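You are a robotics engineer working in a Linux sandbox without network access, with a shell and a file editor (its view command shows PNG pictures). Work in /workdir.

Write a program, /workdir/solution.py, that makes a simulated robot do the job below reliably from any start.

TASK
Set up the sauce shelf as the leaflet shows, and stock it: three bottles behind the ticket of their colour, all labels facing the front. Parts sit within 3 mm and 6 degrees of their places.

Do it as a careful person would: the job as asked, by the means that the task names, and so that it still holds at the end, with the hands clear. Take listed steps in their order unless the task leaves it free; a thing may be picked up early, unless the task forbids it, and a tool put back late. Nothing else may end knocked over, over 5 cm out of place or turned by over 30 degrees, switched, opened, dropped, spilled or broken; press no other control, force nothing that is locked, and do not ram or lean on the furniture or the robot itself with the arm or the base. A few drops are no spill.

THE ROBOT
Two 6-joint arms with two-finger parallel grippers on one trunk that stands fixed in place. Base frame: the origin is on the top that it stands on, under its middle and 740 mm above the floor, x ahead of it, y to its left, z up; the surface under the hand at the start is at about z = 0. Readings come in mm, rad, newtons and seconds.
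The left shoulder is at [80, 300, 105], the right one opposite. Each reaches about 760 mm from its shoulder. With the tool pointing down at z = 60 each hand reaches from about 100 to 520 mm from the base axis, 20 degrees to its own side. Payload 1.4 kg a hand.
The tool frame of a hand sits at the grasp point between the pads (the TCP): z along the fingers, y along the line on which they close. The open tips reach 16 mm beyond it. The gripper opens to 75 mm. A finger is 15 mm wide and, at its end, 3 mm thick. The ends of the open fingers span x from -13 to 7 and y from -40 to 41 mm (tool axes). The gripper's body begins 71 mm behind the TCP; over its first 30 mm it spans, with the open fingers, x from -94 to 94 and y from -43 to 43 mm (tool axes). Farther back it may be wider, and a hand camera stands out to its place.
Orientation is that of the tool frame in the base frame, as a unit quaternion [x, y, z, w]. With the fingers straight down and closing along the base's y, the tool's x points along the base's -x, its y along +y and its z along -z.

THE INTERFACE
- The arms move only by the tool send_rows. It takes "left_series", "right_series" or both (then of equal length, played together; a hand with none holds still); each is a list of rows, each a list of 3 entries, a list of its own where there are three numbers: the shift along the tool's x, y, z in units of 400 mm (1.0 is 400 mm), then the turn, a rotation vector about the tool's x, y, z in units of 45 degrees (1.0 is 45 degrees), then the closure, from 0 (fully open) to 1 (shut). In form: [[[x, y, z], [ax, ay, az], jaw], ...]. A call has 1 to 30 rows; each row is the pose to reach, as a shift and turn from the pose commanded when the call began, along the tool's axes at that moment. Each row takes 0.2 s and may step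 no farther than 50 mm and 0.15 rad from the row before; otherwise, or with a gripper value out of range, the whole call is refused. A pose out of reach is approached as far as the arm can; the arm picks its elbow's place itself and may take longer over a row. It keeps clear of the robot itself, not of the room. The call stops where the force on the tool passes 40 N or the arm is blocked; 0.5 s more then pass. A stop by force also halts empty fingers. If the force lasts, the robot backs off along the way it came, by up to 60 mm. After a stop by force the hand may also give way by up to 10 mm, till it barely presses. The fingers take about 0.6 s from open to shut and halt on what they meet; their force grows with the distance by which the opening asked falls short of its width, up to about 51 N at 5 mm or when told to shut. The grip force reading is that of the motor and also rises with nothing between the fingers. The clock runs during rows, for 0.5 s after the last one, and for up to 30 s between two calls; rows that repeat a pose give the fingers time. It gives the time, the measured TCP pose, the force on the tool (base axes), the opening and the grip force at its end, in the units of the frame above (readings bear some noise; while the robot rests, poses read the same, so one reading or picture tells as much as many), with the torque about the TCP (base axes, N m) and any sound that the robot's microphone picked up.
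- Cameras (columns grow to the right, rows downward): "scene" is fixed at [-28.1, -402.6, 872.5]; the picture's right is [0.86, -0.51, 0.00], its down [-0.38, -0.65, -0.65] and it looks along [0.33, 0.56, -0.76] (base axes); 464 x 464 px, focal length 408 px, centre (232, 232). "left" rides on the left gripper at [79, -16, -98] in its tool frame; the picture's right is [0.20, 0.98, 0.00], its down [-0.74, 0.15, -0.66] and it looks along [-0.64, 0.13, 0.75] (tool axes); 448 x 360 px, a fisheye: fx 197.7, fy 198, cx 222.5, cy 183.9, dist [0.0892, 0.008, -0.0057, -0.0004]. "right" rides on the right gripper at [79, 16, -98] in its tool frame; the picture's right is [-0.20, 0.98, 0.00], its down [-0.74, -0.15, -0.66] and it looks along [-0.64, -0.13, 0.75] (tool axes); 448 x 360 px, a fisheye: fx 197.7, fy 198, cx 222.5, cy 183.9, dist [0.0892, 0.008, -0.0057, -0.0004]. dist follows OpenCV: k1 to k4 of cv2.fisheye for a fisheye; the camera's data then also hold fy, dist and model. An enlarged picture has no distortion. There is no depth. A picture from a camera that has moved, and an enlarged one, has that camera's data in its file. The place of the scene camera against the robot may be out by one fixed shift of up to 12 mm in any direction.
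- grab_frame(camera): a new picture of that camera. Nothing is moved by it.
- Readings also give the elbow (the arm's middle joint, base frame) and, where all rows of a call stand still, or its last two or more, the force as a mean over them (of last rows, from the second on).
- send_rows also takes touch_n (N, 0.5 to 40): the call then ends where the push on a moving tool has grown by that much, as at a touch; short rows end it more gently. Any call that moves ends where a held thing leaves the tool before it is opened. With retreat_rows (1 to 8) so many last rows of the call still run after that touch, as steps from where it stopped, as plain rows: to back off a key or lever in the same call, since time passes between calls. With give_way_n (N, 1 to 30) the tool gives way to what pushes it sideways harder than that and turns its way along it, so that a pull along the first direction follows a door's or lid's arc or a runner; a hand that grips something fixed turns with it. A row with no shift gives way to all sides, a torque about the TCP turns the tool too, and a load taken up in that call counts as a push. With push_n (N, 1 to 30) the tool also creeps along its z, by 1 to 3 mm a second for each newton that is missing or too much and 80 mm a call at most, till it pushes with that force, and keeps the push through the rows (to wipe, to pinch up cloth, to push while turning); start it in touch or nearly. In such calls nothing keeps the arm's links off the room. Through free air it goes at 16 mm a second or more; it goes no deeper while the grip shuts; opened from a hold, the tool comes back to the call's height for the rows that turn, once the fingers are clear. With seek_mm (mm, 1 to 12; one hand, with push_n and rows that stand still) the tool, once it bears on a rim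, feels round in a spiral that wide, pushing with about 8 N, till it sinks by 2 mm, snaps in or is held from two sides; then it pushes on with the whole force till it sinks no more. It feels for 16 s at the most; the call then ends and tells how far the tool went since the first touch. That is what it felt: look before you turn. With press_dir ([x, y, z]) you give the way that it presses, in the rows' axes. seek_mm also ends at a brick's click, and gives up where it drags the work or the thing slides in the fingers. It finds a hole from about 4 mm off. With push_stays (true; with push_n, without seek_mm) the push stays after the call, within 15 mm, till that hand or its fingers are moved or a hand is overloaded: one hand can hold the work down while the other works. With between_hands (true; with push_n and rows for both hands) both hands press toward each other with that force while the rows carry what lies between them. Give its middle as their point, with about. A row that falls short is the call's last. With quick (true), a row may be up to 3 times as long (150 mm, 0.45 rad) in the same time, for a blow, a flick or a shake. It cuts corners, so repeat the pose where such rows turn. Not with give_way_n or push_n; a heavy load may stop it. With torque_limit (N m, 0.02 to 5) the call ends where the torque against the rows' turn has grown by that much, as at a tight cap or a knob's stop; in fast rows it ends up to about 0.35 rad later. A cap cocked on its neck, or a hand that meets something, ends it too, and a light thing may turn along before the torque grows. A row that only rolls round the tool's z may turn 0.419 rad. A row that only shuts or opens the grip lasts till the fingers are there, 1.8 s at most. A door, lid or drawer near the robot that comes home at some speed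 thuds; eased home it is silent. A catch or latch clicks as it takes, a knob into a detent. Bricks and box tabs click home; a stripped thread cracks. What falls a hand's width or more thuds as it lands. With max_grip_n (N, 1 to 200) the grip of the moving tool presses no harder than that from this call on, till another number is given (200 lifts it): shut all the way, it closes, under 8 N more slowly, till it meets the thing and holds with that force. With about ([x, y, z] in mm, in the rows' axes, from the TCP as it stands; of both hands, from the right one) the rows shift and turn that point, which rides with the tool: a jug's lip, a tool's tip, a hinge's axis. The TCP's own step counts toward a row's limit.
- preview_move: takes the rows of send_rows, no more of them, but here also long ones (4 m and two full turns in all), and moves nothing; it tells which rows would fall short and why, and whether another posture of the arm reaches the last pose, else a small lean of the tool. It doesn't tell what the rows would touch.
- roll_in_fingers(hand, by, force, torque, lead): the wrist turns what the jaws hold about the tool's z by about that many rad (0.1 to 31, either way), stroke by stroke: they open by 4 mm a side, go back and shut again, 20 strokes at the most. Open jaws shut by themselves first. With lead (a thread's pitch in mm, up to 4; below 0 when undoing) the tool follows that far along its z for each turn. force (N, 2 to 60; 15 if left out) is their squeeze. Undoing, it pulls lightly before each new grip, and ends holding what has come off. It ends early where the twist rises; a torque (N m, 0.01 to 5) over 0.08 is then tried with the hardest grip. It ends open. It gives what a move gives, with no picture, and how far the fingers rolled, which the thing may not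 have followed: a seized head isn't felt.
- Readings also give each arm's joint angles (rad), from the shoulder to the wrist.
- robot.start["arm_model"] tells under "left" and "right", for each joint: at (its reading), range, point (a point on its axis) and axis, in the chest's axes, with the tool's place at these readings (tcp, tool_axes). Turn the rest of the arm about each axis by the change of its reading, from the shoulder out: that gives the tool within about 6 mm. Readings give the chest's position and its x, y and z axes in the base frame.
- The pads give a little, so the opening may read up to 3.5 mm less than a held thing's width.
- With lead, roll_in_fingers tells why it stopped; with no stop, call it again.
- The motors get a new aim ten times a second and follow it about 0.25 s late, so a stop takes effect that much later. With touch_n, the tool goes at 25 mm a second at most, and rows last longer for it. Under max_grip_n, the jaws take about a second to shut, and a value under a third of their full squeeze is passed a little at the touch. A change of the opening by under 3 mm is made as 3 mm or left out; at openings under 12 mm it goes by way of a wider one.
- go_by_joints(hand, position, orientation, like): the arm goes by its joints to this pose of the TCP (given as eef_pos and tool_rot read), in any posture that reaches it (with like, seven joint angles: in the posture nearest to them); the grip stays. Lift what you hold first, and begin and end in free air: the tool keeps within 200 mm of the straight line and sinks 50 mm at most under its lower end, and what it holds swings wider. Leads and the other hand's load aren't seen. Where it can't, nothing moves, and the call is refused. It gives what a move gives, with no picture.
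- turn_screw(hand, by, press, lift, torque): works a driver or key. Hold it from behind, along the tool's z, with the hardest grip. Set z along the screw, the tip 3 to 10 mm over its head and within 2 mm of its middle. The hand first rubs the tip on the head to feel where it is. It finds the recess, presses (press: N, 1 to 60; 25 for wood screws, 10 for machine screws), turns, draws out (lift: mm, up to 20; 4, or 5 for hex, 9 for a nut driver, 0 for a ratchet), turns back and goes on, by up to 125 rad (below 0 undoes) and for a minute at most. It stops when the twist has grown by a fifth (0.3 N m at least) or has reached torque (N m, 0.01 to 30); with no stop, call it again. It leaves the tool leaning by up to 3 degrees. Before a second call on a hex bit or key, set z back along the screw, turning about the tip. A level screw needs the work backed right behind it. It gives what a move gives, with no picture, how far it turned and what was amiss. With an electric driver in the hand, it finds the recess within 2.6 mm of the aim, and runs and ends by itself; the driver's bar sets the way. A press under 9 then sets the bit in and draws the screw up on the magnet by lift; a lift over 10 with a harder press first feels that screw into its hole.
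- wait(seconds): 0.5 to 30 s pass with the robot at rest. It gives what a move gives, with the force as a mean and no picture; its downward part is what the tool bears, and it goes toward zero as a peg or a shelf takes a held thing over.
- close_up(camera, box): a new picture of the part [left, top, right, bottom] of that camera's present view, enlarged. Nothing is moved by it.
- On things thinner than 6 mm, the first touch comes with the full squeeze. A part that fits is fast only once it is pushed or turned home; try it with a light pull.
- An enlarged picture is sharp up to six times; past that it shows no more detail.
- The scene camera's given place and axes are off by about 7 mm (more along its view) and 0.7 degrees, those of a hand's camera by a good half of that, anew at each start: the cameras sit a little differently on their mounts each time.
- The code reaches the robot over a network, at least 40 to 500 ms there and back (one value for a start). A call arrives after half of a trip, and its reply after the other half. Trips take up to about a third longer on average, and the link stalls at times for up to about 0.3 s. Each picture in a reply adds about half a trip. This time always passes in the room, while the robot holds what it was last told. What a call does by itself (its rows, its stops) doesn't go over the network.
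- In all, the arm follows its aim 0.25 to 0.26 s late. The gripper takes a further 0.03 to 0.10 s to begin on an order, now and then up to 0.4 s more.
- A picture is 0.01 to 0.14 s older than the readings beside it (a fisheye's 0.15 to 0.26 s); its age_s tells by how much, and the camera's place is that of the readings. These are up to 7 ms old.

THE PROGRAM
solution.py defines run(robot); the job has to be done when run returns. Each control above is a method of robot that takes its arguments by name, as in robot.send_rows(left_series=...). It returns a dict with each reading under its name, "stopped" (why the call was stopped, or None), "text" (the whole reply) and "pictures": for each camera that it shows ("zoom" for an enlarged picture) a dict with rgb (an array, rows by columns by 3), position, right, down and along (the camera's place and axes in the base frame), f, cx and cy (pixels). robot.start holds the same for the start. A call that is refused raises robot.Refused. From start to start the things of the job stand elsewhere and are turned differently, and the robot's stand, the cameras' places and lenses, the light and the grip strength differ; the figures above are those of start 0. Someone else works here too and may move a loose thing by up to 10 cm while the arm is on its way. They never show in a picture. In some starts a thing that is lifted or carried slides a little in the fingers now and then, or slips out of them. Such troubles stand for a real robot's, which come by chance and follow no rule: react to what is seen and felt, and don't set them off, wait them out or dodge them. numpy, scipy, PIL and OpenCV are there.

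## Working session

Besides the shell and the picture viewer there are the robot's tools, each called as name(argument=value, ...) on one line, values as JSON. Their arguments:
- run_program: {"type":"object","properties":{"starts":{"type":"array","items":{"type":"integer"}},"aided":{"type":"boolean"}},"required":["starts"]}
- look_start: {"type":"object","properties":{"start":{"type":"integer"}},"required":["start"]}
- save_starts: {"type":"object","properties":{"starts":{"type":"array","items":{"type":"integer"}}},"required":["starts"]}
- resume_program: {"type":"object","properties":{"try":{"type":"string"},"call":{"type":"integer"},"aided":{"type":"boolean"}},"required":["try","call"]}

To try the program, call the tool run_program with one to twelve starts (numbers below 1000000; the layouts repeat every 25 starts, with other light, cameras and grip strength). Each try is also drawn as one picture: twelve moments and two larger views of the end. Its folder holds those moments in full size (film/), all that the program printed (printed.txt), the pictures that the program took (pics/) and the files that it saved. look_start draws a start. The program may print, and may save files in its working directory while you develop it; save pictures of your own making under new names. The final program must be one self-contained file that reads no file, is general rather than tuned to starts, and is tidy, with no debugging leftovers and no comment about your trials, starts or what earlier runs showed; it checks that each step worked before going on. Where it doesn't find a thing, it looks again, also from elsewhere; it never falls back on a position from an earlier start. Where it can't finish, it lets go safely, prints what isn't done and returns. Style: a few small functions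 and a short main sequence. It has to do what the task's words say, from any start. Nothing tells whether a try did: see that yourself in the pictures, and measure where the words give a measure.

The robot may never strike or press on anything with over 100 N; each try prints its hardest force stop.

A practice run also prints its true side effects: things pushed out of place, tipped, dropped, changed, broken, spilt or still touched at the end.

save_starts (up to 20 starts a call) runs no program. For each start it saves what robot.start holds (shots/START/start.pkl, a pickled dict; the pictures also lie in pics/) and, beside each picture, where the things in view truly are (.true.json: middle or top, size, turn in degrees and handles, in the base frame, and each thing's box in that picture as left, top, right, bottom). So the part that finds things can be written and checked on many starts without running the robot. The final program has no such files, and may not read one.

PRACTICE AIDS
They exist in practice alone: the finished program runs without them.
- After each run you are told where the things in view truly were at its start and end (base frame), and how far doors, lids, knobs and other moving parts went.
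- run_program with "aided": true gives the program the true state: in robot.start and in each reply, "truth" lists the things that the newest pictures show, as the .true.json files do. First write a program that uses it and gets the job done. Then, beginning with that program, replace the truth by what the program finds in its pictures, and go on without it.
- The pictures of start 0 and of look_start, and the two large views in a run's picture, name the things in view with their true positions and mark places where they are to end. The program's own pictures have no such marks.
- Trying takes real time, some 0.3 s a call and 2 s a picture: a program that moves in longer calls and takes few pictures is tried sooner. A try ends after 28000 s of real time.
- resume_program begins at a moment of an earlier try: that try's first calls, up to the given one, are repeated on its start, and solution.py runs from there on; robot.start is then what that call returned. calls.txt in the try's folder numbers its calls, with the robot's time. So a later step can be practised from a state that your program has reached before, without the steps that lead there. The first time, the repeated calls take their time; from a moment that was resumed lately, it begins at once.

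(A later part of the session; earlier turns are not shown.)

```bash
cd /workdir; cat src/survey.py; cat src/shapes.py
```

```text
from motion import *

ALL_YAWS = rad(np.arange(0, 360, 5))


def fixed(*boxes):
    return np.eye(4), np.array(boxes)


def corners_of(thing):
    return carry(thing.T, outline(thing.shape))


def middle_of(thing):
    return at(thing.T, thing.shape.boxes[0, :3])


def nearest_arm(cell, point):
    """The nearest arm whose hand is empty."""
    return min(cell.arms.values(), key=lambda arm: (arm.held is not None, norm(point - BASE[arm.side])))


def taken_by(cell, margin, but=None):
    """A test of which points of the bench lie near the robot, the leaflet or a known thing."""
    solids = [(t.T, t.shape.boxes) for t in cell.things if t.parent is None and t is not but] + [cell.bounds["leaflet"]]

    def taken(points):
        near = [distances(points + [0, 0, 10], *solid) < margin for solid in solids]
        return np.any(near + [norm(points - base) < 80 for base in BASE.values()] + [points[:, 0] < 70], 0)
    return taken


def sweep(cell):
    """Pans both raised arms over the bench; returns the pictures."""
    pictures = []
    for arm in (cell.arms["right"], cell.arms["left"]):
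        follow(cell, cell.other(arm), [PARKED[cell.other(arm).side]])
        for share in (-0.9, -0.2, 0.4, 1.0):
            follow(cell, arm, [PARKED[arm.side] * [share, 1, 1, 1, 1, 1]])
            pictures.append(cell.snap(arm.side))
            if arm.side == "left" and share in (-0.9, 1.0):
                pictures.append(cell.snap("scene"))
    return pictures


def redraw(cell, pictures):
    """Brings the places that pictures were taken from up to date with the belief."""
    for picture in pictures:
        arm = picture.camera.parent
        hand = arm.fk(picture.read + cell.belief.x[arm.offset]) if arm else np.eye(4)
        picture.T = hand @ picture.camera.on_parent


def best_turn(cell, picture, thing, T, turns, sigma):
    """Tries the thing at T in several turns, and takes the one whose edges fit the picture."""
    shares = []
    for yaw in turns:
        thing.put(None, T @ flat(0, 0, yaw), sigma)
        match = cell.match(picture, thing, whole=True)
        shares.append(match.share * (match.count > 40))
    thing.put(None, T @ flat(0, 0, turns[np.argmax(shares)]), sigma)
    return cell.locate(picture, thing, whole=True)


def find_block(cell, pictures, thing, turns, sigma, middle=(300, 150), span=560, yaws=ALL_YAWS):
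    """Finds the deck, the rack or the ticket holder by its colours, and makes sure by a close look."""
    for _, T in likely_places(pictures, cell.spots_of(thing), middle, span, yaws, 6, 3, 90, taken_by(cell, 12, thing)):
        thing.put(None, T, sigma)
        arm = nearest_arm(cell, T[:3, 3])
        for distance in (260, 320):
            if look_from(cell, arm, middle_of(thing), distance):
                pictures.append(cell.snap(arm.side))
                if best_turn(cell, pictures[-1], thing, T, turns, sigma):
                    return
    raise Setback(f"the {thing.shape.name} was not found")


def calibrate(cell, arm, pictures, things):
    """Learns the arm's joint errors and camera mount from views of the deck with the wrist bent each way."""
    for wrist in ((0.0, 0.0), (0.5, 1.2), (-0.5, 1.2), (-0.5, -1.2), (0.5, -1.2), (0.0, 0.0)):
        if look_from(cell, arm, middle_of(cell.deck), 280, lambda Q, rays: -rays[:, 2] - abs(Q[:, 4:] - wrist).sum(1)):
            pictures.append(cell.snap(arm.side))
            for thing in things:
                cell.locate(pictures[-1], thing, whole=True, count=100)


def find_leaflet(cell, pictures):
    """Finds the leaflet, which tells where the room ends."""
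    middle = cell.deck.T[:2, 3] + [200, 0]
    (_, T), = likely_places(pictures, LEAFLET.spots, middle, 200, rad(np.arange(-120, -59, 3)), 6)
    stand = LEAFLET.boxes + [0, -8, 0, 5, 0, 0, 0]
    beside = LEAFLET.boxes + [850, 0, 0, 280, 0, 0, 0]
    cell.bounds["leaflet"] = T, stand
    cell.bounds["next leaflet"] = flat(max(T[0, 3], 530), T[1, 3], -np.pi / 2), beside
    cell.bounds["back wall"] = fixed(box((T[0, 3] + 160, -900, 0), (1400, 1400, 900)))


def find_side_wall(cell, pictures):
    """Finds where the bench ends beyond the rack."""
    least = at(cell.rack.T, (0, IN_RACK["board"], 0))[1] + 160
    points = np.array([[(x, least + y, 0) for y in range(-40, 200, 5)] for x in range(0, 500, 20)])
    views = [sample(p.colours()[BENCH] * p.clear, p.see(points)) > 0.5 for p in pictures if p.name == "left"]
    beyond = 5 * np.percentile(np.cumprod(views, 2).sum(2).max(0), 80) - 50
    cell.bounds["side wall"] = fixed(box((-600, least + max(beyond, 0), 0), (1400, 1400, 900)))


def away(cell, shape):
    """A thing that is yet to be found."""
    return cell.add(shape, None, flat(0, 0, 0, -900), np.zeros(6))


def find_fixtures(cell, pictures):
    cell.bounds["mast"] = fixed(box((-65, -50, 0), (50, 50, 700), 50))
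    cell.bounds["unseen"] = fixed(box((170, -900, 0), (900, 900, 130)), box((60, -200, 0), (200, 220, 130)))
    cell.bounds["leaflet"] = fixed(box((500, -900, 0), (900, 900, 260)))
    cell.deck, cell.rack, cell.holder = (away(cell, shape) for shape in (DECK, RACK, HOLDER))
    for y in IN_RACK["divider"]:
        cell.add(DIVIDER, cell.rack, flat(0, y, 0, RACK_TOP), SEATED)
    for shape, z in ((FENCE, RACK_TOP), (HEADER, 5.0), (BOARD, RACK_TOP)):
        cell.add(shape, cell.rack, flat(0, IN_RACK[shape.name], 0, z), SEATED)
    for x in IN_HOLDER:
        cell.add(ANY_TICKET, cell.holder, flat(x, 0, 0, HOLDER_TOP), SEATED)
    (_, T), = likely_places(pictures, cell.spots_of(cell.rack), (300, 200), 560, ALL_YAWS, 8)
    cell.rack.put(None, T, on_bench(15, 4))
    cell.bounds["side wall"] = fixed(box((-600, at(T, (0, IN_RACK["board"], 0))[1] + 165, 0), (1400, 1400, 900)))
    cell.bounds["rack"] = T, np.array([box((-110, 95, 0), (110, 125, 185))])
    find_block(cell, pictures, cell.deck, rad([0, 90, 180, 270]), spread((15, 15, 0), (0, 0, 4)))
    find_leaflet(cell, pictures)
    calibrate(cell, cell.arms["left"], pictures, [cell.deck])
    redraw(cell, pictures)
    find_block(cell, pictures, cell.rack, [0.0, np.pi], on_bench(10, 3))
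    del cell.bounds["rack"]
    calibrate(cell, cell.arms["right"], pictures, [cell.deck, cell.rack])
    cell.locate(cell.snap("scene"), cell.deck)
    redraw(cell, pictures)
    find_leaflet(cell, pictures)
    find_side_wall(cell, pictures)
    find_block(cell, pictures, cell.holder, [0.0], on_bench(6, 3))


def inspect(cell, picture, thing, whole=False, share=0.6):
    """Locates a thing in an enlarged part of the picture, which is returned if the thing is there."""
    zoom = cell.zoom(picture.name, np.vstack([corners_of(t) for t in (cell.family(thing) if whole else [thing])]))
    if not cell.locate(zoom, thing, whole, share=share):
        return None
    if is_round(thing.shape):
        read_label(cell, zoom, thing)
    picture.T = zoom.T
    return zoom


def colour_at(picture, thing, points):
    """Whether a thing is green, yellow or black at these points."""
    r, g, b = np.median(sample(picture.balanced(), picture.see(carry(thing.T, points))), 0) + 0.07
    return "yellow" if b < 0.67 * min(r, g) else "green" if r < 0.76 * g else "black"


def read_tickets(cell, pictures):
    """Finds out each ticket's colour, and turns its frame so that the print is on its front."""
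    arm, across = nearest_arm(cell, middle_of(cell.holder)), cell.holder.T[:3, 1]
    band, face = TICKETS["green"].spots[:, :3], np.array(spots(0, 1, (-18, -10, -4, 6, 18), [0], (6, 14, 20)))[:, :3]
    for side in np.array([1, 1, -1, 1]) * np.sign(across[0]):
        if not look_from(cell, arm, middle_of(cell.holder), 240, lambda Q, rays: 2 * side * rays @ across):
            continue
        pictures.append(cell.snap(arm.side))
        zoom, tickets = inspect(cell, pictures[-1], cell.holder, whole=True), cell.named("ticket")
        names = [colour_at(zoom, ticket, band) for ticket in tickets] if zoom else []
        if set(names) == set(TICKETS):
            for ticket, name in zip(tickets, names):
                colours = sample(zoom.balanced(), zoom.see(carry(ticket.T, face)))
                printed = np.ptp(np.percentile(np.log(colours[:, 2] / colours[:, 1].clip(0.02) + 0.1), (15, 85))) > 0.5
                turned = printed == (at(inv(ticket.T), zoom.T[:3, 3])[1] > 0)
                ticket.shape = TICKETS[name]
                ticket.put(cell.holder, ticket.local @ flat(0, 0, np.pi * turned), SEATED)
            return
    raise Setback("the tickets could not be told apart")


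def in_sight(cell, point, eyes, thing):
    """From which of the eyes the other things leave a point of a thing in view."""
    others = [t for t in cell.things if t is not thing and norm(t.T[:2, 3] - point[:2]) < 260]
    return ~np.any([behind(eyes, point, t.T, t.shape.boxes, 5.0) for t in others] + [eyes[:, 2] < 0], 0)


def confirm_bottle(cell, picture, bottle):
    """Keeps a bottle that may be there if a close look shows its cap, else forgets it."""
    zoom = inspect(cell, picture, bottle, share=0.68)
    twice = any(norm(other.T[:2, 3] - bottle.T[:2, 3]) < 48 for other in cell.named("bottle") if other is not bottle)
    if zoom and not twice:
        bottle.shape = BOTTLES[colour_at(zoom, bottle, np.outer(np.arange(94, 112, 2), UP))]
    else:
        cell.remove(bottle)


def well_seen(cell, picture, bottle):
    around = {t: inv(bottle.T) @ t.T for t in cell.things}
    C = inv(picture.T) @ bottle.T
    return norm(at(C, (0, 0, 110))) < 300 and len(edges_in_view(picture, [bottle], C, around)) > 56


def overlook(cell, pictures, aims):
    for aim in aims:
        arm = nearest_arm(cell, np.r_[aim, 0] - [0, 60, 0])
        if look_from(cell, arm, (*aim, 100), 230):
            pictures.append(cell.snap(arm.side))


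def find_bottles(cell, pictures, middle, span):
    """Looks for the bottles that are missing, by their caps."""
    for attempt in range(4):
        redraw(cell, pictures)
        taken, maybe = taken_by(cell, 20), []
        for shape in BOTTLES.values():
            missing = 3 - len(cell.named(shape.name))
            if missing > 0:
                places = likely_places(pictures, shape.spots, middle, span, [0.0], 3, missing + attempt // 2, 45, taken)
                maybe += [cell.add(shape, None, T, on_bench(6, 1)) for _, T in places]
        while maybe:
            first, side = max(maybe, key=lambda b: b.T[1, 3]), turn(2, (0, 1, -1, 0.5)[attempt])[:, 0]
            point = at(first.T, (0, 0, 90))
            arm = nearest_arm(cell, point - [0, 80, 0])
            look_from(cell, arm, point, 220, lambda Q, rays: rays @ side - 3 * abs(rays[:, 2] + 0.75))
            pictures.append(cell.snap(arm.side))
            for bottle in [b for b in maybe if b is first or well_seen(cell, pictures[-1], b)]:
                maybe.remove(bottle)
                confirm_bottle(cell, pictures[-1], bottle)


def search_bottles(cell, pictures):
    """Looks all over the bench beside the deck, if any bottles are missing."""
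    if len(cell.named("bottle")) < 3 * len(BOTTLES):
        y = cell.deck.T[1, 3]
        overlook(cell, pictures, [(300, y - 180), (330, y - 330), (480, y - 280)])
        find_bottles(cell, pictures, (380, y - 150), 420)


def find_again(cell, thing):
    """Looks round where a thing stood on the bench and is no more."""
    was, pictures = thing.T, []
    overlook(cell, pictures, was[:2, 3] + [(0, 0), (40, 70), (40, -70)])
    if is_round(thing.shape):
        cell.remove(thing)
        return find_bottles(cell, pictures, was[:2, 3], 180)
    try:
        find_block(cell, pictures, thing, [0.0], on_bench(8, 3), was[:2, 3], 160, yaw_of(was) + rad(np.arange(-45, 46, 3)))
    except Setback:
        thing.put(None, was, on_bench(4, 2))
        raise


def map_clutter(cell, pictures):
    """Marks what else stands on the bench, in place of the cover over all that was unseen."""
    xs, ys = np.arange(90, 700, 15.0), np.arange(-600, 780, 15.0)
    points, views, bare = np.array(list(itertools.product(xs, ys, [0.0]))), 0.0, 0.0
    for picture in pictures:
        eye, uv = picture.T[:3, 3], picture.see(points)
        seen = picture.shows(uv) * ramp(eye[2] / norm(eye - points), 0.35, 0.9)
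        for thing in cell.things:
            seen[seen > 0] *= ~behind(points[seen > 0], eye, thing.T, thing.shape.boxes, 8.0)
        r, g, b = np.moveaxis(np.log(sample(picture.balanced(), uv) + 0.02), -1, 0)
        views, bare = views + seen, bare + seen * (abs(r - g + 0.28) < 0.2) * (abs(b - g + 0.195) < 0.155)
    clutter = np.where(views > 0.5, (bare < 0.45 * views) & ~taken_by(cell, 22)(points), ~taken_by(cell, 90)(points))
    clutter = cv2.morphologyEx(np.uint8(clutter.reshape(len(xs), -1)), cv2.MORPH_OPEN, np.ones((3, 3)))
    runs = [(x, np.flatnonzero(np.diff(np.r_[0, row, 0])).reshape(-1, 2)) for x, row in zip(xs, clutter)]
    cell.bounds["unseen"] = fixed(box((800, 0, 0), (810, 10, 10)),
                                  *(box((x - 10, ys[a] - 10, 0), (x + 10, ys[b - 1] + 10, 110)) for x, ends in runs for a, b in ends))


def survey(cell):
    """Finds all that the job needs, and learns how the arms truly stand."""
    cell.things, pictures = [], sweep(cell)
    find_fixtures(cell, pictures)
    read_tickets(cell, pictures)
    for _ in range(3):
        search_bottles(cell, pictures)
    redraw(cell, pictures)
    map_clutter(cell, pictures)
from geo import *

# A shape has boxes (middle, half size, corner radius) that fill it, samples of its edges
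# (point, direction, two face normals, kind) and spots (point, colour, weight) of known colour.
Shape = namedtuple("Shape", "name boxes edges spots")
SHARP, SMOOTH, RIM = 0, 1, 2
WHITE, WOOD, RED, DARK, GREEN, YELLOW, BENCH, HOLE = range(8)
UP = np.array([0.0, 0.0, 1.0])


def box(low, high, radius=0.0):
    return [*np.add(low, high) / 2, *np.subtract(high, low) / 2, radius]


def spots(colour, weight, xs, ys, zs):
    points = list(itertools.product(xs, ys, zs))
    return [[*p, colour, weight / len(points)] for p in points]


def edge(a, b, n1, n2, kind, step):
    length = norm(b - a)
    count = max(1, round(length / step))
    return [[*(a + (b - a) * (i + 0.5) / count), *(b - a) / length, *n1, *n2, kind] for i in range(count)]


def prism(corners, low, high, step, axes=np.eye(3)):
    """Edges of an anticlockwise outline that is drawn out along the third of the axes."""
    points, along = np.asarray(corners, float) @ axes[:2], axes[2]
    sides = np.roll(points, -1, 0) - points
    normals = np.cross(sides / norm(sides)[:, None], along)
    rows = []
    for a, side, n, before in zip(points, sides, normals, np.roll(normals, 1, 0)):
        rows += edge(a + low * along, a + side + low * along, n, -along, SHARP, step)
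        rows += edge(a + high * along, a + side + high * along, n, along, SHARP, step)
        if np.cross(before, n) @ along > 0:
            kind = SMOOTH if before @ n > 0.8 else SHARP
            rows += edge(a + low * along, a + high * along, before, n, kind, min(step, (high - low) / 2))
    return rows


def rectangle(x0, y0, x1, y1):
    return [(x0, y0), (x1, y0), (x1, y1), (x0, y1)]


def arc(x, y, radius, angles):
    return [(x + radius * np.cos(a), y + radius * np.sin(a)) for a in rad(angles)]


def slotted(name, x, y0, y1, top, slots, colours):
    """A block with slots (x, y, length, width) in its top."""
    edges = prism(rectangle(-x, y0, x, y1), 0, top, 9)
    for sx, sy, length, width in slots:
        rim = np.c_[rectangle(sx - length / 2, sy - width / 2, sx + length / 2, sy + width / 2), [top] * 4]
        for a, b in zip(rim, np.roll(rim, -1, 0)):
            edges += edge(a, b, UP, np.cross(b - a, UP) / norm(b - a), RIM, max(3.5, norm(b - a) / 10))
    return Shape(name, np.array([box((-x, y0, 0), (x, y1, top))]), np.array(edges), np.array(colours))


UPRIGHT = np.array([[1.0, 0, 0], [0, 0, 1], [0, -1, 0]])


def plate(name, half, thick, height, tabs, tab_half, tab, colours, corner=0.0, rail=0.0):
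    """An upright plate; its origin is in the middle of the edge that it rests on."""
    foot = [(x + dx * tab_half, -dz * tab) for x in tabs for dx, dz in ((-1, 0), (-1, 1), (1, 1), (1, 0))]
    top = [(half, height - rail), (-half, height - rail)]
    if corner:
        top = arc(half - corner, height - corner, corner, [0, 22, 45, 68, 90])
        top += [(-x, z) for x, z in top[::-1]]
    edges = prism([(-half, 0)] + foot + [(half, 0)] + top, -thick / 2, thick / 2, min(6, half / 8), UPRIGHT)
    edges = [e for e in edges if (e[2] > 3 - tab or not tab) and not (rail and e[2] >= height - rail)]
    if rail:
        edges += prism(rectangle(-half, height - rail, half, height), -2, 2, 6, UPRIGHT)
    boxes = [box((-half, -thick / 2, 0), (half, thick / 2, height))]
    boxes += [box((x - tab_half, -thick / 2, -tab), (x + tab_half, thick / 2, 0)) for x in tabs]
    return Shape(name, np.array(boxes), np.array(edges), np.array(colours))


def ticket(name, colour):
    return plate(name + " ticket", 24, 3, 34, [0], 12, 12, spots(colour, 1, (-18, -9, 0, 9, 18), [0], [31]), corner=3)


def bottle(name, colour):
    around = np.arange(0, 360, 12)
    body = [e for e in prism(arc(0, 0, 25, around), 20, 70, 10) if e[12] == SMOOTH]
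    edges = body + prism(arc(0, 0, CAP_RADIUS, around), 103, 118.3, 4)
    colours = spots(colour, 1, (-10, 0, 10), (-10, 0, 10), [118]) + spots(RED, 0.3, [0], [0], (76, 84))
    colours += [[x, y, 118, colour, -0.08] for x, y in arc(0, 0, 27, np.arange(0, 360, 30))]
    boxes = [box((-r, -r, low), (r, r, high), r) for r, low, high in ((25, 0, 84), (22, 84, 96), (CAP_RADIUS, 96, 118))]
    return Shape(name + " bottle", np.array(boxes), np.array(edges), np.array(colours))


def leaflet():
    slope = pose(R=turn(0, -LEAFLET_LEAN))
    edges = prism(rectangle(-210, 0, 210, 297), -1, 1, 15, UPRIGHT @ slope[:3, :3].T)
    printed = spots(WHITE, 1, np.linspace(-200, 200, 9), [0], (10, 135, 288))
    printed += spots(WHITE, 0.5, (-200, -100, 48, 200), [0], (40, 100, 170))
    printed += spots(GREEN, 0.2, [92], [0], (45, 70, 95)) + spots(YELLOW, 0.2, [124], [0], (45, 70, 95))
    colours = [[*at(slope, s[:3]), *s[3:]] for s in printed]
    colours += spots(WHITE, -1, np.linspace(-200, 200, 9), [-14], [0])
    colours += spots(BENCH, 0.3, (-228, 228), (5, 25), [0])
    steps = np.linspace(0, 297, 11)[:, None] * slope[:3, 2]
    boxes = [box((-212, a[1], 0), (212, 200, b[2])) for a, b in zip(steps, steps[1:])]
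    return Shape("leaflet", np.array(boxes), np.array(edges), np.array(colours))


CAP_RADIUS, LEAFLET_LEAN = 18.7, rad(35)
DECK_TOP, RACK_TOP, HOLDER_TOP, POCKET = 36.0, 31.0, 19.0, 14.0
LANES = {"green": -64.0, "yellow": 0.0, "black": 64.0}
HUES = {"green": GREEN, "yellow": YELLOW, "black": DARK}
DIVIDER_X, DIVIDER_Y, BOARD_Y, FENCE_Y, TICKET_Y = (-96.0, -32.0, 32.0, 96.0), 7.5, 88.7, -73.0, -92.3
ROWS_Y = (58.5, 7.0, -44.5)
IN_RACK = {"divider": (-112.0, -78.0, -44.0, -10.0), "fence": 24.5, "header": 65.5, "board": 109.5}
IN_HOLDER = (-78.0, 0.0, 78.0)

DECK_SLOTS = ([(x, DIVIDER_Y + y, 4, 15) for x in DIVIDER_X for y in (-50, 50)]
              + [(x, y, *size) for x in (-64, 64) for y, size in ((BOARD_Y, (33, 6)), (FENCE_Y, (17, 4)))]
              + [(x, TICKET_Y, 25, 4) for x in LANES.values()])
DECK = slotted("deck", 110, -102.5, 102.5, DECK_TOP, DECK_SLOTS,
               spots(WHITE, 1, (-103, -50, 0, 50, 103), (-82, -20, 30, 96), [DECK_TOP])
               + spots(WHITE, -0.4, (-124, 124), (-80, -30, 30, 80), [DECK_TOP])
               + spots(WHITE, -0.4, (-90, -30, 30, 90), (-116, 116), [DECK_TOP])
               + [[x, y, DECK_TOP, HOLE, 0.06] for x, y, _, _ in DECK_SLOTS])
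RACK = slotted("rack", 109.3, -126, 125, RACK_TOP,
               [(x, y, 15, 4) for x in (-50, 50) for y in IN_RACK["divider"]]
               + [(x, IN_RACK[part], *size) for x in (-64, 64) for part, size in (("fence", (17, 4)), ("board", (33, 6)))]
               + [(0, IN_RACK["header"], 205, 13)],
               spots(WOOD, 1, (-102, 102), (-118, -80, -40, 0, 88, 118), [RACK_TOP])
               + spots(WOOD, 0.3, (-50, 0, 50), [-120], [RACK_TOP])
               + spots(WOOD, -0.5, (-135, 135), (-110, -50, 10, 70), [16])
               + spots(WOOD, -0.3, (-80, 0, 80), [-150], [16]))
HOLDER = slotted("holder", 105.5, -16, 16, HOLDER_TOP, [(x, 0, 25, 4) for x in IN_HOLDER],
                 spots(WOOD, 1, (-100, -45, -33, 33, 45, 100), (-9, 0, 9), [HOLDER_TOP])
                 + spots(BENCH, 0.6, (-100, -39, 39, 100), (-40, 40), [10])
                 + spots(BENCH, 0.3, (-120, 120), [0], [10]))
DIVIDER = plate("divider", 76, 3, 46, (-50, 50), 7, 12, spots(DARK, 0.2, (-65, -30, 0, 30, 65), [0], (15, 35)), corner=10)
FENCE = plate("fence", 100, 3, 40, (-64, 64), 8, 12, spots(RED, 0.2, (-90, -45, 0, 45, 90), [0], [38]), rail=5)
BOARD = plate("board", 97, 5, 150, (-64, 64), 16, 24, spots(BENCH, -0.3, (-85, 0, 85), [0], (60, 135)))
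HEADER = plate("header", 102, 12, 50, [], 0, 0, spots(RED, 0.5, (-92, -45, 0, 45, 92), [0], [48]))
TICKETS = {name: ticket(name, colour) for name, colour in HUES.items()}
ANY_TICKET = plate("ticket", 24, 3, 34, [0], 12, 12, spots(WOOD, -0.3, (-15, 0, 15), [0], [28]) + spots(BENCH, -0.3, (-15, 0, 15), [0], [28]), corner=3)
BOTTLES = {name: bottle(name, colour) for name, colour in HUES.items()}
LEAFLET = leaflet()
WEIGHTS = {"divider": 0.3, "fence": 0.3, "board": 1.2, "header": 0.8, **{b.name: 2.5 for b in BOTTLES.values()}}
```

```bash
cd /workdir/tmp; tail -n 8 m0.txt; tail -n 8 m1.txt
```

```text
The shelf is set up and stocked.
0 D.99Ll20x0.99 D.99Ll10x0.99 D.99Ll10x0.99 D.99Ll10x0.99 B.71Ll10x-29z95.71 H.85Ll40x-31>Rl70x31.77 H.00Rl70x30.77 F.99Ll20x0.99 T.96Ll-0x0.70 T.96Ll-0x0.70 T.95Ll10x0.66 B.93Ll45.93 B.92Ll50.92 B.88Ll30>Ll50.92 B.93Ll45.93 B.93Rl45.93 B.89Ll30.98 B.84Ll45.93 B.85Rl40.55 B.71Rl50.51 B.88Rl60>Ll40.57 B.95Ll40.57 calls 320 rows 2349 pics 160 [43.82  0.14] 108s
Setback: no way was found to bring the black bottle to its place
Setback: no way was found to bring the black bottle to its place
Setback: no way was found to bring the black bottle to its place
Setback: no way was found to bring the black bottle to its place
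Setback: no way was found to bring the black bottle to its place
Setback: no way was found to bring the black bottle to its place
Setback: no way was found to bring the black bottle to its place
3 D.99Ll20x0.99 D.99Ll10x0.99 D.99Ll20x0.99 D.99Ll10x0.99 B.96Ll30x0z120.96 H.94Ll40x0>Rl80x61.63 H.00Rl80x61.63 F.99Ll20x0.99 T.35Ll-0E.46 T.32Ll-10E.41 T.99Rl20x0>Ll-10E.41 T.28Ll-10E.40 B.98Rl30>Ll50.92 B.92Ll50.92 B.97Rl35>Ll60.88 B.88Ll60.88 B.53Ll50.67 B.95Ll35.97 B.89Ll30.98 B.95Ll35.78 B.98Ll30>Ll30.58 B.97Ll35.58 B.87Ll35>Ll30.59 B.97Ll35.58 FAILED no way was found to bring the black bottle to its place calls 369 rows 2909 pics 163 [45.64  0.14] 273s
```

```bash
cd /workdir/tmp; cat f2.py; cat mock.py; cat recorder.py
```

```text
from log import *
def world(st):
    R=[r for r in glob.glob(f'/workdir/runs/01[67]_start{st}') if st not in (0,1) and not('016' in r and st in(7,14,22))]
    G=Log(sorted(R)[-1] if R else '017_start5'); c=G.end(); T=truth(st)
    black=[b.T for b in c.named('black bottle')] if R else []
    for b in c.named('bottle'): c.remove(b)
    c.belief.x[:]=0 if not R else c.belief.x
    if not R:
        d,r=true_frames(st); c.deck.put(None,d,np.zeros(6)); c.rack.put(None,r,np.zeros(6))
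        tk=[t for t in T if 'ticket' in t['name']]; c.holder.put(None,flat(*np.mean([t['centre'][:2] for t in tk],0),rad(tk[0]['yaw'])+np.pi),np.zeros(6))
        c.bounds['leaflet']=flat(max(530,d[0,3]+165),d[1,3]+40,-np.pi/2),c.bounds['leaflet'][1]; c.bounds['side wall']=fixed(box((-600,at(r,(0,110,0))[1]+165,0),(1400,1400,900)))
    for t in T:
        if 'bottle' in t['name']: c.add(BOTTLES['green' if 'mild' in t['name'] else 'yellow'],None,flat(*t['centre'][:2],rad(t['yaw'])),np.zeros(6))
    oy=np.median([b.T[1,3] for b in c.named('bottle')])+75
    for p in ([(b[0,3],b[1,3]) for b in black] if R else [(305,oy+7),(470,oy-80),(400,oy-165),(200,oy+120),(470,oy-170)]):
        if len(c.named('black bottle'))<3 and (R or not taken_by(c,35)(np.array([[*p,0.]]))[0]): c.add(BOTTLES['black'],None,flat(*p,rad(c.rng.uniform(-170,-10))),np.zeros(6))
    for t,n in zip(c.named('ticket'),('yellow','black','green')):
        if t.shape is ANY_TICKET: t.shape=TICKETS[n]; t.put(c.holder,t.local@flat(0,0,np.pi*(c.holder.T[0,1]<0)),SEATED)
        t.local[2,3]=HOLDER_TOP
    for t in c.named('divider','fence','board'): t.local[2,3]=RACK_TOP
    wy=at(c.rack.T,(0,110,0))[1]+175; c.bounds['side wall']=fixed(box((-600,max(800,np.ceil(wy/100-0.1)*100)-10,0),(1400,1400,900)))
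    c.bounds.pop('kit',None); c.bounds['unseen']=fixed(box((220,-900,0),(520,min(b.T[1,3] for b in c.named('bottle'))-60,110)))
    for a in c.arms.values(): a.read=PARKED[a.side]
    return c
def lean(G): return np.degrees(np.arctan2(-G[2,0],-G[2,2]))
def desc(legs,t):
    if not legs: return 'NONE'
    f=lambda m:f"{m.pick.arm.side[0].upper()}l{lean(m.pick.grasp.tool):.0f}"+('' if kind(t)=='bottle' else 'E' if m.pick.grasp.width>40 else f"x{m.pick.grasp.tool[0,3]:.0f}")+(f"z{m.pick.grasp.tool[2,3]:.0f}" if kind(t)=='board' else '')
    return f"{legs[0].pick.ease:.2f}"[1:]+'>'.join(map(f,legs))+f"{legs[-1].put.ease:.2f}"[1:]
def do(c,t,places,o):
    legs=plan(c,t,places); o.append(desc(legs,t))
    t.put(*(legs[-1].put.place if legs else places[0]),np.zeros(6)); return legs
def both(p,*xyz): return [Place(p,flat(xyz[0],xyz[1],xyz[2]+a,xyz[3])) for a in(0,np.pi)]
if __name__=='__main__':
  for st in map(int,sys.argv[2:]):
    c=world(st); t0=time.time(); o=[]; d=c.deck
    for t,x in zip(c.named('divider'),sorted(DIVIDER_X,key=lambda x:at(d.T,(x,0,0))[1])): do(c,t,both(d,x,DIVIDER_Y,np.pi/2,DECK_TOP),o)
    o=[] if 'NONE' not in o else o
    b,=c.named('board'); o.append('B'); do(c,b,both(d,0,BOARD_Y,0,DECK_TOP),o); b.put(d,flat(0,BOARD_Y,0,DECK_TOP),np.zeros(6))
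    o.append('H'); do(c,c.named('header')[0],[Place(b,flat(0,0,0,150-POCKET))],o)
    o.append('F'); do(c,c.named('fence')[0],both(d,0,FENCE_Y,0,DECK_TOP),o); o.append('T')
    todo=dict(LANES)
    while todo:
        P={n:plan(c,c.named(n+' ticket')[0],[Place(d,flat(x,TICKET_Y,0,DECK_TOP))]) for n,x in todo.items()}
        n=max(P,key=lambda n:worth(P[n]) if P[n] else 0); t=c.named(n+' ticket')[0]; o.append(n[0]+desc(P[n],t)); t.put(d,flat(todo.pop(n),TICKET_Y,0,DECK_TOP),np.zeros(6))
    if 'b' in sys.argv[1]:
      o.append('\n    ')
      for y in ROWS_Y:
        for n,x in LANES.items():
            B=[b for b in c.named(n+' bottle') if b.parent is None]
            if B: do(c,min(B,key=lambda b:norm(b.T[:2,3]-(250,50))),[Place(d,flat(x,y,0,DECK_TOP))],o)
        o.append('|')
    print(st,xyy(d.T).round(),' '.join(o),f'{time.time()-t0:.0f}s',flush=True)
"""dry run of set_up with a kinematic robot and no vision: python tmp/mock.py layouts"""
import sys; sys.path.insert(0,'/workdir/tmp')
from f2 import *
import job,handle,body,motion
class Mock:
    class Refused(Exception): pass
    def __init__(s,c): s.c=c; s.cmd={k:a.read.copy() for k,a in c.arms.items()}; s.q=dict(s.cmd); s.gap={k:75. for k in BASE}; s.n=0; s.rows=0; s.pics=0; s.worst=[0,0]
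    def reply(s):
        s.n+=1; r={'stopped':None,'text':''}
        for k in BASE: r[k+'_joint angles']=joints_to(k,s.q[k]); r[k+'_finger_gap']=s.gap[k]
        return r
    def go_by_joints(s,hand,like,**k): s.q[hand]=s.cmd[hand]=joints_of(hand,like); return s.reply()
    def send_rows(s,**k):
        (n,rows),=k.items(); h=n[:-7]; T0=last=fk(h,s.cmd[h]); assert 1<=len(rows)<=30; s.rows+=len(rows); json.dumps(rows)
        for a,b,j in rows:
            T=T0@twist(np.r_[np.array(a)*400,np.array(b)*rad(45)]); x=untwist(inv(last)@T); last=T; assert 0<=j<=1
            a=s.c.arms[h]; q=ik(h,T)[0]; q=q-(commands_for(a,q+a.error)-q); f=DRAG*s.c.rng.uniform(.8,1.2,6); s.q[h]=np.clip(s.q[h],q-f,q+f)
            s.worst=np.maximum(s.worst,[norm(x[:3]),norm(x[3:])])
        s.cmd[h]=ik(h,T)[0]; s.gap[h]=75*(1-j) if j<1 else s.c.arms[h].grasp.width-.5
        return s.reply()
    def grab_frame(s,camera,box=None):
        s.pics+=1; p=s.start['pictures'][camera]; return {'pictures':{camera:p,'zoom':p}}
    close_up=grab_frame
body.Cell.locate=lambda *a,**k:True
handle.read_label=lambda *a:True
_c=job.choose
def choose(c,*a):
    t,legs=_c(c,*a); OUT.append(kind(t)[0].upper()+desc(legs,t)); return t,legs
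job.choose=choose
if os.environ.get('V'):
    _l=handle.lower
    def lower(c,a,h,x,y):
        print('before',feet_off(a.held,h.place)[[0,-1]].round(1).tolist(),a.q.round(2)); _l(c,a,h,x,y); print(y,feet_off(a.held,h.place)[[0,-1]].round(1).tolist(),a.q.round(2))
    handle.lower=lower
for st in map(int,sys.argv[1:]):
    c=world(st); m=Mock(c); m.start=c.robot.start; c.robot=m; OUT=[]; t0=time.time(); c.belief.P*=0.01
    for a in c.arms.values(): a.command=a.read
    for b in c.named('bottle'): b.labelled=True
    if os.environ.get('N'):
        import itertools; _s=getattr(job,'_s',job.steps_of); job._s=_s; job.steps_of=lambda c:itertools.islice(_s(c),int(os.environ['N']))
    try:
        job.set_up(c)
        if not os.environ.get('N'): job.straighten(c,0); job.review(c); job.set_up(c); job.stand_down(c)
    except Setback as e: OUT.append('FAILED '+str(e))
    print(st,' '.join(OUT),'calls',m.n,'rows',m.rows,'pics',m.pics,m.worst.round(3),f'{time.time()-t0:.0f}s',flush=True)
# ---- development only
import pickle as _pk, time as _tm, sys as _sys, traceback as _tb
_LOG = open("log.pkl", "wb")
_N = [0, 0.0]
_SAY = open("say.txt", "w")
def _state(cell):
    ix = {id(t): i for i, t in enumerate(cell.things)}
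    fr = lambda f: dict(part=f.part, local=f.local, name=f.shape.name if f.shape else None, white=getattr(f, "white", None),
                        extra={k: v for k, v in vars(f).items() if k not in ("belief", "shape", "part", "parent", "local", "white", "home")},
                        home=f.home and (ix.get(id(f.home.parent)), f.home.local),
                        parent=None if f.parent is None else getattr(f.parent, "side", ix.get(id(f.parent))))
    return dict(x=cell.belief.x.copy(), P=cell.belief.P.copy(), things=[fr(t) for t in cell.things], cams={k: fr(c) for k, c in cell.cameras.items()},
                bounds=dict(cell.bounds), arms={s: dict(read=a.read, gap=a.gap, grasp=a.grasp and tuple(a.grasp), command=a.command, opening=a.opening, held=ix.get(id(a.held))) for s, a in cell.arms.items()})
def _dump(**k):
    _pk.dump(dict(k, call=_N[0], clock=_N[1]), _LOG); _LOG.flush()
def say(*a):
    a = [str(x).replace("np.float64", "").replace("array", "") for x in a]
    print(f"[{_N[0]} {_N[1]:.0f}s c{_tm.process_time():.0f}]", *a, flush=True, file=_SAY)
def mark(cell):
    _dump(kind="mark", state=_state(cell)); say("MARK")
class _Rec:
    def __init__(s, robot):
        s.r, s.start, s.Refused, s.last = robot, robot.start, robot.Refused, None
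        _dump(kind="start", reply=dict(robot.start))
    def __getattr__(s, name):
        def call(**k):
            _N[0] += 1
            r = getattr(s.r, name)(**k); _N[1] = r.get("clock", _N[1]); s.last = r
            _dump(kind="call", name=name, args=k, reply={a: b for a, b in r.items() if a != "pictures"})
            if r.get("stopped") or "out of reach" in r["text"]: say("STOP", r.get("stopped"), [l for l in r["text"].split("\n") if "reach" in l])
            if "sound" in r["text"] or "heard" in r["text"]: say("SOUND", [l for l in r["text"].split("\n") if "sound" in l or "heard" in l])
            return r
        return call
_init, _snap, _locate, _match = Cell.__init__, Cell.snap, Cell.locate, Cell.match
def _i(s, robot): _init(s, _Rec(robot)); _CELL.append(s)
_CELL = []
def _s(s, name, box=None):
    p = _snap(s, name, box); r = s.robot.last
    _dump(kind="snap", cam=name, box=box, data=r["pictures"][name if box is None else "zoom"], truth=r.get("truth"), state=_state(s), by=[f.name for f in _tb.extract_stack()[-5:-1]])
    return p
def _m(s, *a, **k): m = _match(s, *a, **k); s.last = getattr(s, "last", []) + [(m.count, round(m.share, 2))]; return m
def _l(s, picture, thing, *a, **k):
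    s.last = []; before = inv(picture.camera.T) @ thing.T; ok = _locate(s, picture, thing, *a, **k); e = untwist(inv(before) @ inv(picture.camera.T) @ thing.T)
    say("   locate", thing.shape.name, "ok" if ok else "NO", s.last, e[:3].round(1), np.degrees(e[3:]).round(1)); return ok
Cell.__init__, Cell.snap, Cell.locate, Cell.match = _i, _s, _l, _m
np.set_printoptions(precision=2, suppress=True, linewidth=200)
def _after(name, f, before=None):
    g = globals().get(name)
    def w(*a, **k):
        if before: before(*a, **k)
        r = g(*a, **k); f(r, *a, **k); return r
    globals()[name] = w
def _hold(h): return (h.arm.side[0], round(h.ease, 2), h.grasp.tool[:3, 3].round(), round(np.degrees(np.arctan2(-h.grasp.tool[2, 0], -h.grasp.tool[2, 2]))), round(h.grasp.width), h.way[0, 1:3, 3].round())
def _deg(x): return (x * [1, 1, 1, 57.3, 57.3, 57.3]).round(1)
_H = [None]
_after("choose", lambda r, *a: say("PLAN", r[0].shape.name, [_hold(h) for leg in r[1] for h in leg]), lambda cell, *a: mark(cell))
_after("insert", lambda *a: None, lambda cell, arm, hold: _H.__setitem__(0, hold))
_after("swoop", lambda r, cell, arm, *a: say("swoop", feet_off(arm.held, _H[0].place)[[0, -1]].round(1).tolist(), (r * 1000).round()))
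_after("lower", lambda r, cell, arm, hold, a, b: say("lower", b, feet_off(arm.held, hold.place)[[0, -1]].round(1).tolist()))
_after("look_at_feet", lambda r, cell, hold, *eyes: say("feet", len(eyes), feet_off(hold.arm.held, hold.place)[[0, -1]].round(1).tolist()))
_after("settle", lambda r, cell, arm, T, *a, **k: arm.held and say("settled", _deg(untwist(inv(T @ arm.held.on_parent) @ arm.held.T))))
_after("leans", lambda r, cell, board, header: say("LEANS", r, at(inv(cell.deck.T), middle_of(header)).round(1)))
_after("stand", lambda r, cell, arm, hold: say("stood", feet_off(arm.held, hold.place).round(1).tolist()), lambda cell, arm, hold: _H.__setitem__(0, hold))
_after("pick_up", lambda r, cell, thing, hold: say("HELD gap", hold.arm.gap, _deg(untwist(thing.local @ hold.grasp.tool))))
_after("let_go", lambda r, cell, hold: say("SITS", _H[1].shape.name, _deg(untwist(inv(hold.place.local) @ _H[1].on_parent))), lambda cell, hold: _H.__setitem__(slice(1, 2), [hold.arm.held]))
_after("recover", lambda *a: None, lambda cell, trouble: (say("SETBACK", trouble), cell.snap("scene")))
_after("review", lambda r, cell: [say("REVIEW", t.shape.name, _deg(untwist(t.on_parent))) for t in cell.family(cell.deck)[1:]], mark)
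def _wrap(run):
    def go(robot):
        try: run(robot)
        except Exception as e: say('CRASH', _tb.format_exc())
        else: say("FINISHED")
        finally:
            if _CELL:
                _CELL[0].snap("scene"); _dump(kind="end", state=_state(_CELL[0]))
                for t in _CELL[0].things: say("END", t.shape.name, t.T[:3, 3].round(1), round(np.degrees(yaw_of(t.T)), 1))
    return go
if "run" in globals(): run = _wrap(run)
_after("straighten", lambda r, cell, n: say("STRAIGHT", at(inv(cell.deck.T), middle_of(cell.named("header")[0])).round(1)), lambda cell, n: mark(cell))
```

```bash
cd /workdir; cat src/motion.py src/room.py
```

```text
from room import *

STIFFNESS = np.array([80.0, 80.0, 80.0, 10.0, 10.0, 10.0]) * 1000
DRAG = np.array([4.0, 10.0, 10.0, 10.0, 9.0, 7.0]) / 1000
PARKED = {"left": np.array([1.0, -0.3, 1.47, 1.42, 0, 0]), "right": np.array([-1.0, -0.3, 1.47, 1.42, 0, 0])}


class Setback(Exception):
    """A step did not work out."""


def load_of(arm):
    return Load(arm.held.shape, arm.held.on_parent) if arm.held else None


def room_of(cell, arm, skip=()):
    return Room(cell, arm, max(arm.gap, arm.opening), load_of(arm), skip)


def commands_for(arm, Q):
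    """The commands that bring the soft joints to Q, with what the hand carries."""
    commands = Q - arm.error
    if arm.held:
        middle = arm.held.on_parent @ [*arm.held.shape.boxes[0, :3], 1]
        heights = (fk(arm.side, Q[..., None, :] + 1e-4 * np.eye(7, 6, -1)) @ middle)[..., 2]
        commands = commands + WEIGHTS.get(arm.held.shape.name, 0.0) * (heights[..., 1:] - heights[..., :1]) * 1e4 / STIFFNESS
    return commands


def strain(arm):
    """How far each joint trails its command."""
    return arm.command - commands_for(arm, arm.q)


def order(cell, control, **arguments):
    try:
        return cell.take(control(**arguments))
    except cell.robot.Refused as why:
        raise Setback(f"a move was refused ({why})") from why


def jump(cell, arm, command):
    T = fk(arm.side, command)
    order(cell, cell.robot.go_by_joints, hand=arm.side, position=T[:3, 3].tolist(), like=joints_to(arm.side, command.tolist()),
          orientation=Rotation.from_matrix(T[:3, :3]).as_quat().tolist())
    arm.command = command


def play(cell, arm, commands):
    """Sends commanded joint angles as rows."""
    commands = np.clip(commands, LOW + 0.002, HIGH - 0.002)
    for chunk in np.split(commands, range(22, len(commands), 22)):
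        steps = [untwist(T) for T in inv(fk(arm.side, arm.command)) @ fk(arm.side, chunk)]
        rows = [[(x[:3] / 400).tolist(), (x[3:] / rad(45)).tolist(), 1 - arm.opening / 75] for x in steps]
        reply = order(cell, cell.robot.send_rows, **{arm.side + "_series": rows})
        arm.command = chunk[-1]
        lag = norm(jacobian(arm.side, arm.q)[:3] @ strain(arm))
        trouble = reply["stopped"] or "out of reach" * ("out of reach" in reply["text"]) or "held back" * int(lag > 36)
        if trouble:
            arm.command = np.clip(arm.read, LOW + 0.002, HIGH - 0.002)
            with contextlib.suppress(Setback):
                jump(cell, arm, arm.command)
            raise Setback(f"the {arm.side} arm stopped short ({trouble})")


def grip(cell, arm, opening, rows=1):
    arm.opening = float(opening)
    play(cell, arm, [arm.command] * rows)


def follow(cell, arm, path, mm=36.0):
    """Moves through joint positions, so many mm a row, with a soft start and end and a lead for friction."""
    path = [arm.q, *path]
    dense = np.vstack([np.linspace(a, b, 2 + int(way_length(a, b) / 5)) for a, b in zip(path, path[1:])])
    T = fk(arm.side, dense)
    turned = Rotation.from_matrix((inv(T[:-1]) @ T[1:])[:, :3, :3]).magnitude()
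    done = np.r_[0, np.cumsum(np.maximum(norm(np.diff(T[:, :3, 3], axis=0)) / mm, turned / 0.115))]
    count = int(done[-1] + 3)
    pace = np.cumsum(np.minimum(np.minimum(np.arange(count), np.arange(count)[::-1]) * 0.35 + 0.3, 1))
    share = np.r_[pace / pace[-1], 1]
    Q = np.array([np.interp(share * done[-1], done, column) for column in dense.T]).T
    turns = np.clip(4 * np.diff(Q, axis=0, prepend=[arm.q]), -0.008, 0.008)
    leads = itertools.accumulate(turns, lambda lead, more: np.clip(lead + more, -DRAG, DRAG), initial=strain(arm))
    play(cell, arm, commands_for(arm, Q) + list(leads)[1:])


def straight(start, end):
    x = untwist(inv(start) @ end)
    return [start @ twist(x * share) for share in np.linspace(0, 1, 2 + int(norm(x[:3]) / 10))[1:]]


def glide(cell, arm, *poses, mm=14.0):
    """Moves the tool along straight lines."""
    poses = [arm.T, *poses]
    Q, margin = arm.ik(np.array([T for a, b in zip(poses, poses[1:]) for T in straight(a, b)]))
    if margin.min() < -0.03:
        raise Setback(f"a pose is out of the {arm.side} arm's reach")
    follow(cell, arm, Q, mm)


def nudge(cell, arm, T, mm=6.0):
    """Moves a short way to T, leaning on the joints' friction as hard as it has taken so far."""
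    goal = arm.ik(T)[0]
    free = commands_for(arm, goal)
    command = free + np.clip(arm.command + goal - arm.q - free, -0.035, 0.035)
    play(cell, arm, np.linspace(arm.command, command, 2 + int(way_length(arm.command, command) / mm))[1:])


def settle(cell, arm, T, points=((0, 0, 0), (50, 0, 0)), within=1.0, tries=3):
    """Nudges until these points of the tool are where they are at pose T."""
    for _ in range(tries):
        if (norm(carry(T, points) - carry(arm.T, points)) > within).any():
            nudge(cell, arm, T)


def swoop(cell, arm, start, goal, trim):
    """Backs off to start and goes on to goal. Every joint takes a run-up, so that it drags alike each time.

    The trim is added to the commands; the one that would have been right is returned."""
    a, b = arm.ik(np.array([start, goal]))[0]
    side = np.where(a - b > -0.004, 1, -1)
    a, top, b = commands_for(arm, np.array([a, b + side * np.maximum(abs(a - b), 2 * DRAG + 0.004), b]))
    end = b - side * DRAG + trim
    play(cell, arm, [(arm.command + a) / 2, a, top, *np.linspace(top, end, 6), end])
    return np.clip(strain(arm) + side * DRAG, -0.02, 0.02)


def travel(cell, arm, q, skip=()):
    path = route(room_of(cell, arm, skip), arm.q, q, cell.rng)
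    if path is None:
        raise Setback(f"no free way for the {arm.side} arm")
    follow(cell, arm, path)


def park(cell, arm):
    if abs(arm.read - PARKED[arm.side]).max() > 0.06:
        travel(cell, arm, PARKED[arm.side] + arm.error)


def rise(cell, arm):
    """Takes the arm from where it starts up and back, before anything is known of the bench."""
    pan, start = arm.read[0], fk(arm.side, arm.read)[:3, 3]
    jump(cell, arm, ik(arm.side, pose(start + [0, 0, 45], tool_axes(pan, 0.15)))[0])
    glide(cell, arm, pose(start + [0, 0, 145], tool_axes(pan, 0.65)), mm=30)
    follow(cell, arm, [np.r_[pan, PARKED[arm.side][1:]]])


def viewpoints(cell, arm, point, distance, liking):
    """Free joint positions from which the hand's camera sees a point, the best first."""
    pan = np.arctan2(*(point - BASE[arm.side])[1::-1])
    Q = cell.rng.uniform([pan - 0.9, -1.0, 0.6, 0.2, -0.9, -1.9], [pan + 0.9, 1.2, 2.7, 1.45, 0.9, 1.9], (30000, 6))
    Q = Q[((Q - arm.error > LOW + 0.06) & (Q - arm.error < HIGH - 0.06)).all(1)]
    T = arm.fk(Q)
    eyes = (T @ arm.camera.on_parent)[:, :3, 3]
    rays, far = point - eyes, norm(point - eyes)
    facing = (T[:, :3, :3] @ [-0.35, 0, 0.937] * rays).sum(1) / far
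    score = 10 * facing - abs(far - distance) / 120 + liking(Q, rays / far[:, None])
    Q = Q[np.argsort(-score + 9 * (facing < 0.9))[:400]]
    return Q[room_of(cell, arm)(Q) > 12]


def look_from(cell, arm, point, distance=260, liking=lambda Q, rays: -rays[:, 2]):
    """Takes the hand to where its camera sees the point well."""
    if not cell.other(arm).held:
        park(cell, cell.other(arm))
    for q in viewpoints(cell, arm, np.asarray(point, float), distance, liking)[:4]:
        path = route(room_of(cell, arm), arm.q, q, cell.rng, (250,))
        if path is not None:
            follow(cell, arm, path)
            return True
    return False
from label import *

# For each sphere of an arm: the room that it needs, and how much any further room counts.
SIZES = np.diff([0, *GROUPS, GROUPS[-1] + LINKS[-1][2]])
NEED, WORTH = np.repeat([[2, 2, 8, 10, 8, 14, 14, 12, 12], [1, 1, 1, 1, 1, 6, 2, 1, 1]], SIZES, 1)
FAR, APART = 25.0, 34.0
SWING = np.array([400.0, 400.0, 350.0, 220.0, 180.0, 120.0])
RAISED = ((-0.3, 1.47, 1.42), (0.0, 1.15, 1.45), (0.25, 0.95, 1.45), (-0.2, 1.15, 1.45), (-0.6, 1.9, 1.45), (-0.65, 2.25, 1.4))
Load = namedtuple("Load", "shape in_hand")


def from_boxes(local, half, radius):
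    """How far points, given from the middles of boxes, lie from them."""
    out = abs(local) - half
    side = norm(np.maximum(out[..., :2] + radius[..., None], 0)) - radius
    return np.hypot(np.maximum(side, 0), np.maximum(out[..., 2], 0))


def distances(points, T, boxes):
    """How far points lie from the nearest of the boxes at pose T."""
    return from_boxes(carry(inv(T), points)[..., None, :] - boxes[:, :3], boxes[:, 3:6], boxes[:, 6]).min(-1)


def from_segment(points, a, b):
    along = (b - a)[..., None, :]
    points = points - a[..., None, :]
    share = np.clip((points * along).sum(-1) / (along * along).sum(-1), 0, 1)
    return norm(points - share[..., None] * along)


def is_round(shape):
    return shape.boxes[0, 6] > 0


def outline(shape):
    """Some points on a shape's edges, or round its rims."""
    if is_round(shape):
        return np.array([(x, y, z) for r, z in ((25, 0), (25, 28), (25, 56), (25, 84), (CAP_RADIUS, 118))
                         for x, y in arc(0, 0, r, np.arange(0, 360, 30))])
    points = shape.edges[:, :3]
    return points[np.unique(np.round(points / 16), axis=0, return_index=True)[1]]


def with_slide(points):
    """The points of a load, and its lowest ones once more, as if it had slid down in the fingers."""
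    return np.vstack([points, points[points[:, 2] < points[:, 2].min() + 14] - 10 * UP])


def arm_boxes(arm, q):
    """An arm as an obstacle to the other one."""
    centres, radii = arm.balls(q, arm.opening)
    keep = np.r_[0:GROUPS[1]:5, GROUPS[1]:len(radii)]
    radii = radii[keep] + np.where(keep < GROUPS[1], 14, APART)
    return np.eye(4), np.c_[centres[keep], radii, radii, 0.85 * radii, radii]


class Room:
    """Tells how much room an arm has to spare in the cell as it is now."""

    def __init__(self, cell, arm, gap, load=None, skip=(), other_at=None):
        self.arm, self.gap, self.load = arm, gap, load
        self.points = carry(load.in_hand, with_slide(outline(load.shape))) if load else np.zeros((0, 3))
        other = cell.other(arm)
        solids = [(t.T, t.shape.boxes) for t in cell.things if t not in skip and t is not arm.held]
        solids += [*cell.bounds.values(), arm_boxes(other, other.q if other_at is None else other_at)]
        self.axes = np.vstack([np.tile(T[:3, :3], (len(boxes), 1, 1)) for T, boxes in solids])
        self.middle = np.vstack([carry(T, boxes[:, :3]) for T, boxes in solids])
        self.size = np.vstack([boxes[:, 3:] for _, boxes in solids])
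        self.reach = (abs(self.axes) @ self.size[:, :3, None])[..., 0] + FAR

    def __call__(self, Q):
        return np.concatenate([np.zeros(0)] + [self.spare(Q[i:i + 40]) for i in range(0, len(Q), 40)])

    def spare(self, Q):
        centres, radii = self.arm.balls(Q, self.gap)
        centres = np.concatenate([centres, carry(self.arm.fk(Q), self.points)], 1)
        radii, worth = np.pad(radii + NEED, (0, len(self.points))), np.r_[WORTH, np.ones(len(self.points))]
        room = np.minimum(centres[..., 2] - radii, FAR)
        low, high = centres.min(0) - radii[:, None], centres.max(0) + radii[:, None]
        ball, solid = (abs((low + high)[:, None] / 2 - self.middle) < (high - low)[:, None] / 2 + self.reach).all(2).nonzero()
        if len(ball):
            local = (centres[:, ball].swapaxes(0, 1) - self.middle[solid, None]) @ self.axes[solid]
            far = from_boxes(local, self.size[solid, None, :3], self.size[solid, 3:]) - radii[ball, None]
            balls_near, first = np.unique(ball, return_index=True)
            room[:, balls_near] = np.minimum(room[:, balls_near], np.minimum.reduceat(far, first).T)
        own, hand = chain(self.arm.side, Q)[1], np.r_[:GROUPS[4], len(NEED):len(radii)]
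        for a, b, radius in ((own[:, 0] * [1, 1, 0], own[:, 0], 50), (own[:, 0], own[:, 1], 45)):
            room[:, hand] = np.minimum(room[:, hand], from_segment(centres[:, hand], a, b) - radii[hand] - radius)
        return (room * worth).min(1)


def way_length(a, b):
    return norm((a - b) * SWING)


def route(room, start, end, rng, efforts=(250, 500, 1000)):
    """Joint positions that lead from start to end with room to spare, or None."""
    arm, ends = room.arm, np.array([start, end])
    at_ends = np.minimum(room(ends) - 1.5, 4.0)

    def free(Q):
        fits = room(Q) >= np.minimum((at_ends + 0.15 * way_length(Q[:, None], ends)).min(1), 18.0)
        if room.load:
            upright = (arm.fk(np.vstack([ends, Q])) @ room.load.in_hand)[:, 2, 2]
            fits &= upright[2:] > min(0.75, upright[:2].min() - 0.1)
        return fits

    def joined(a, b):
        Q = np.linspace(a, b, int(way_length(a, b) / 10) + 2)
        return free(Q[1::5]).all() and free(Q).all()

    if joined(start, end):
        return [end]
    first = arm.fk(start)
    line = [first @ twist(untwist(inv(first) @ arm.fk(end)) * share) for share in np.linspace(0, 1, 7)]
    line = arm.ik(np.array([raised(T, height) for T in line for height in (0, 40, 90)]))[0]
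    over = [np.r_[q[0], posture + arm.error[1:4], q[4:]] for q in np.linspace(start, end, 4) for posture in RAISED]
    for count in efforts:
        along = np.clip(rng.uniform(-0.5, 1.5, (count, 1)), 0, 1)
        noise = rng.normal([0, -0.7, -0.1, 0.2, 0, 0], 0.8, (count, 6)) * rng.uniform(0.04, 0.5, (count, 1))
        nodes = np.clip(start + along * (end - start) + noise, LOW + 0.06 + arm.error, HIGH - 0.06 + arm.error)
        nodes = np.vstack([line, over, nodes])
        nodes = nodes[(arm.ik(arm.fk(nodes))[1] > 0.03) & (abs(arm.ik(arm.fk(nodes))[0] - nodes) < 0.01).all(1)]
        nodes = np.vstack([ends, nodes[free(nodes)][:20 + count // 4]])
        cost, known = way_length(nodes[:, None], nodes) + 40, set()
        for _ in range(count):
            before = dijkstra(csr_matrix(cost), indices=0, return_predecessors=True)[1]
            if before[1] < 0:
                break
            path = [1]
            while path[0]:
                path.insert(0, before[path[0]])
            for i, j in zip(path, path[1:]):
                if (i, j) not in known and not joined(nodes[i], nodes[j]):
                    cost[i, j] = cost[j, i] = 0
                    for k in (i, j):
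                        cost[k] *= 1.02 ** (k > 1)
                    break
                known.add((i, j))
            else:
                return list(nodes[path[1:]])
    return None
```

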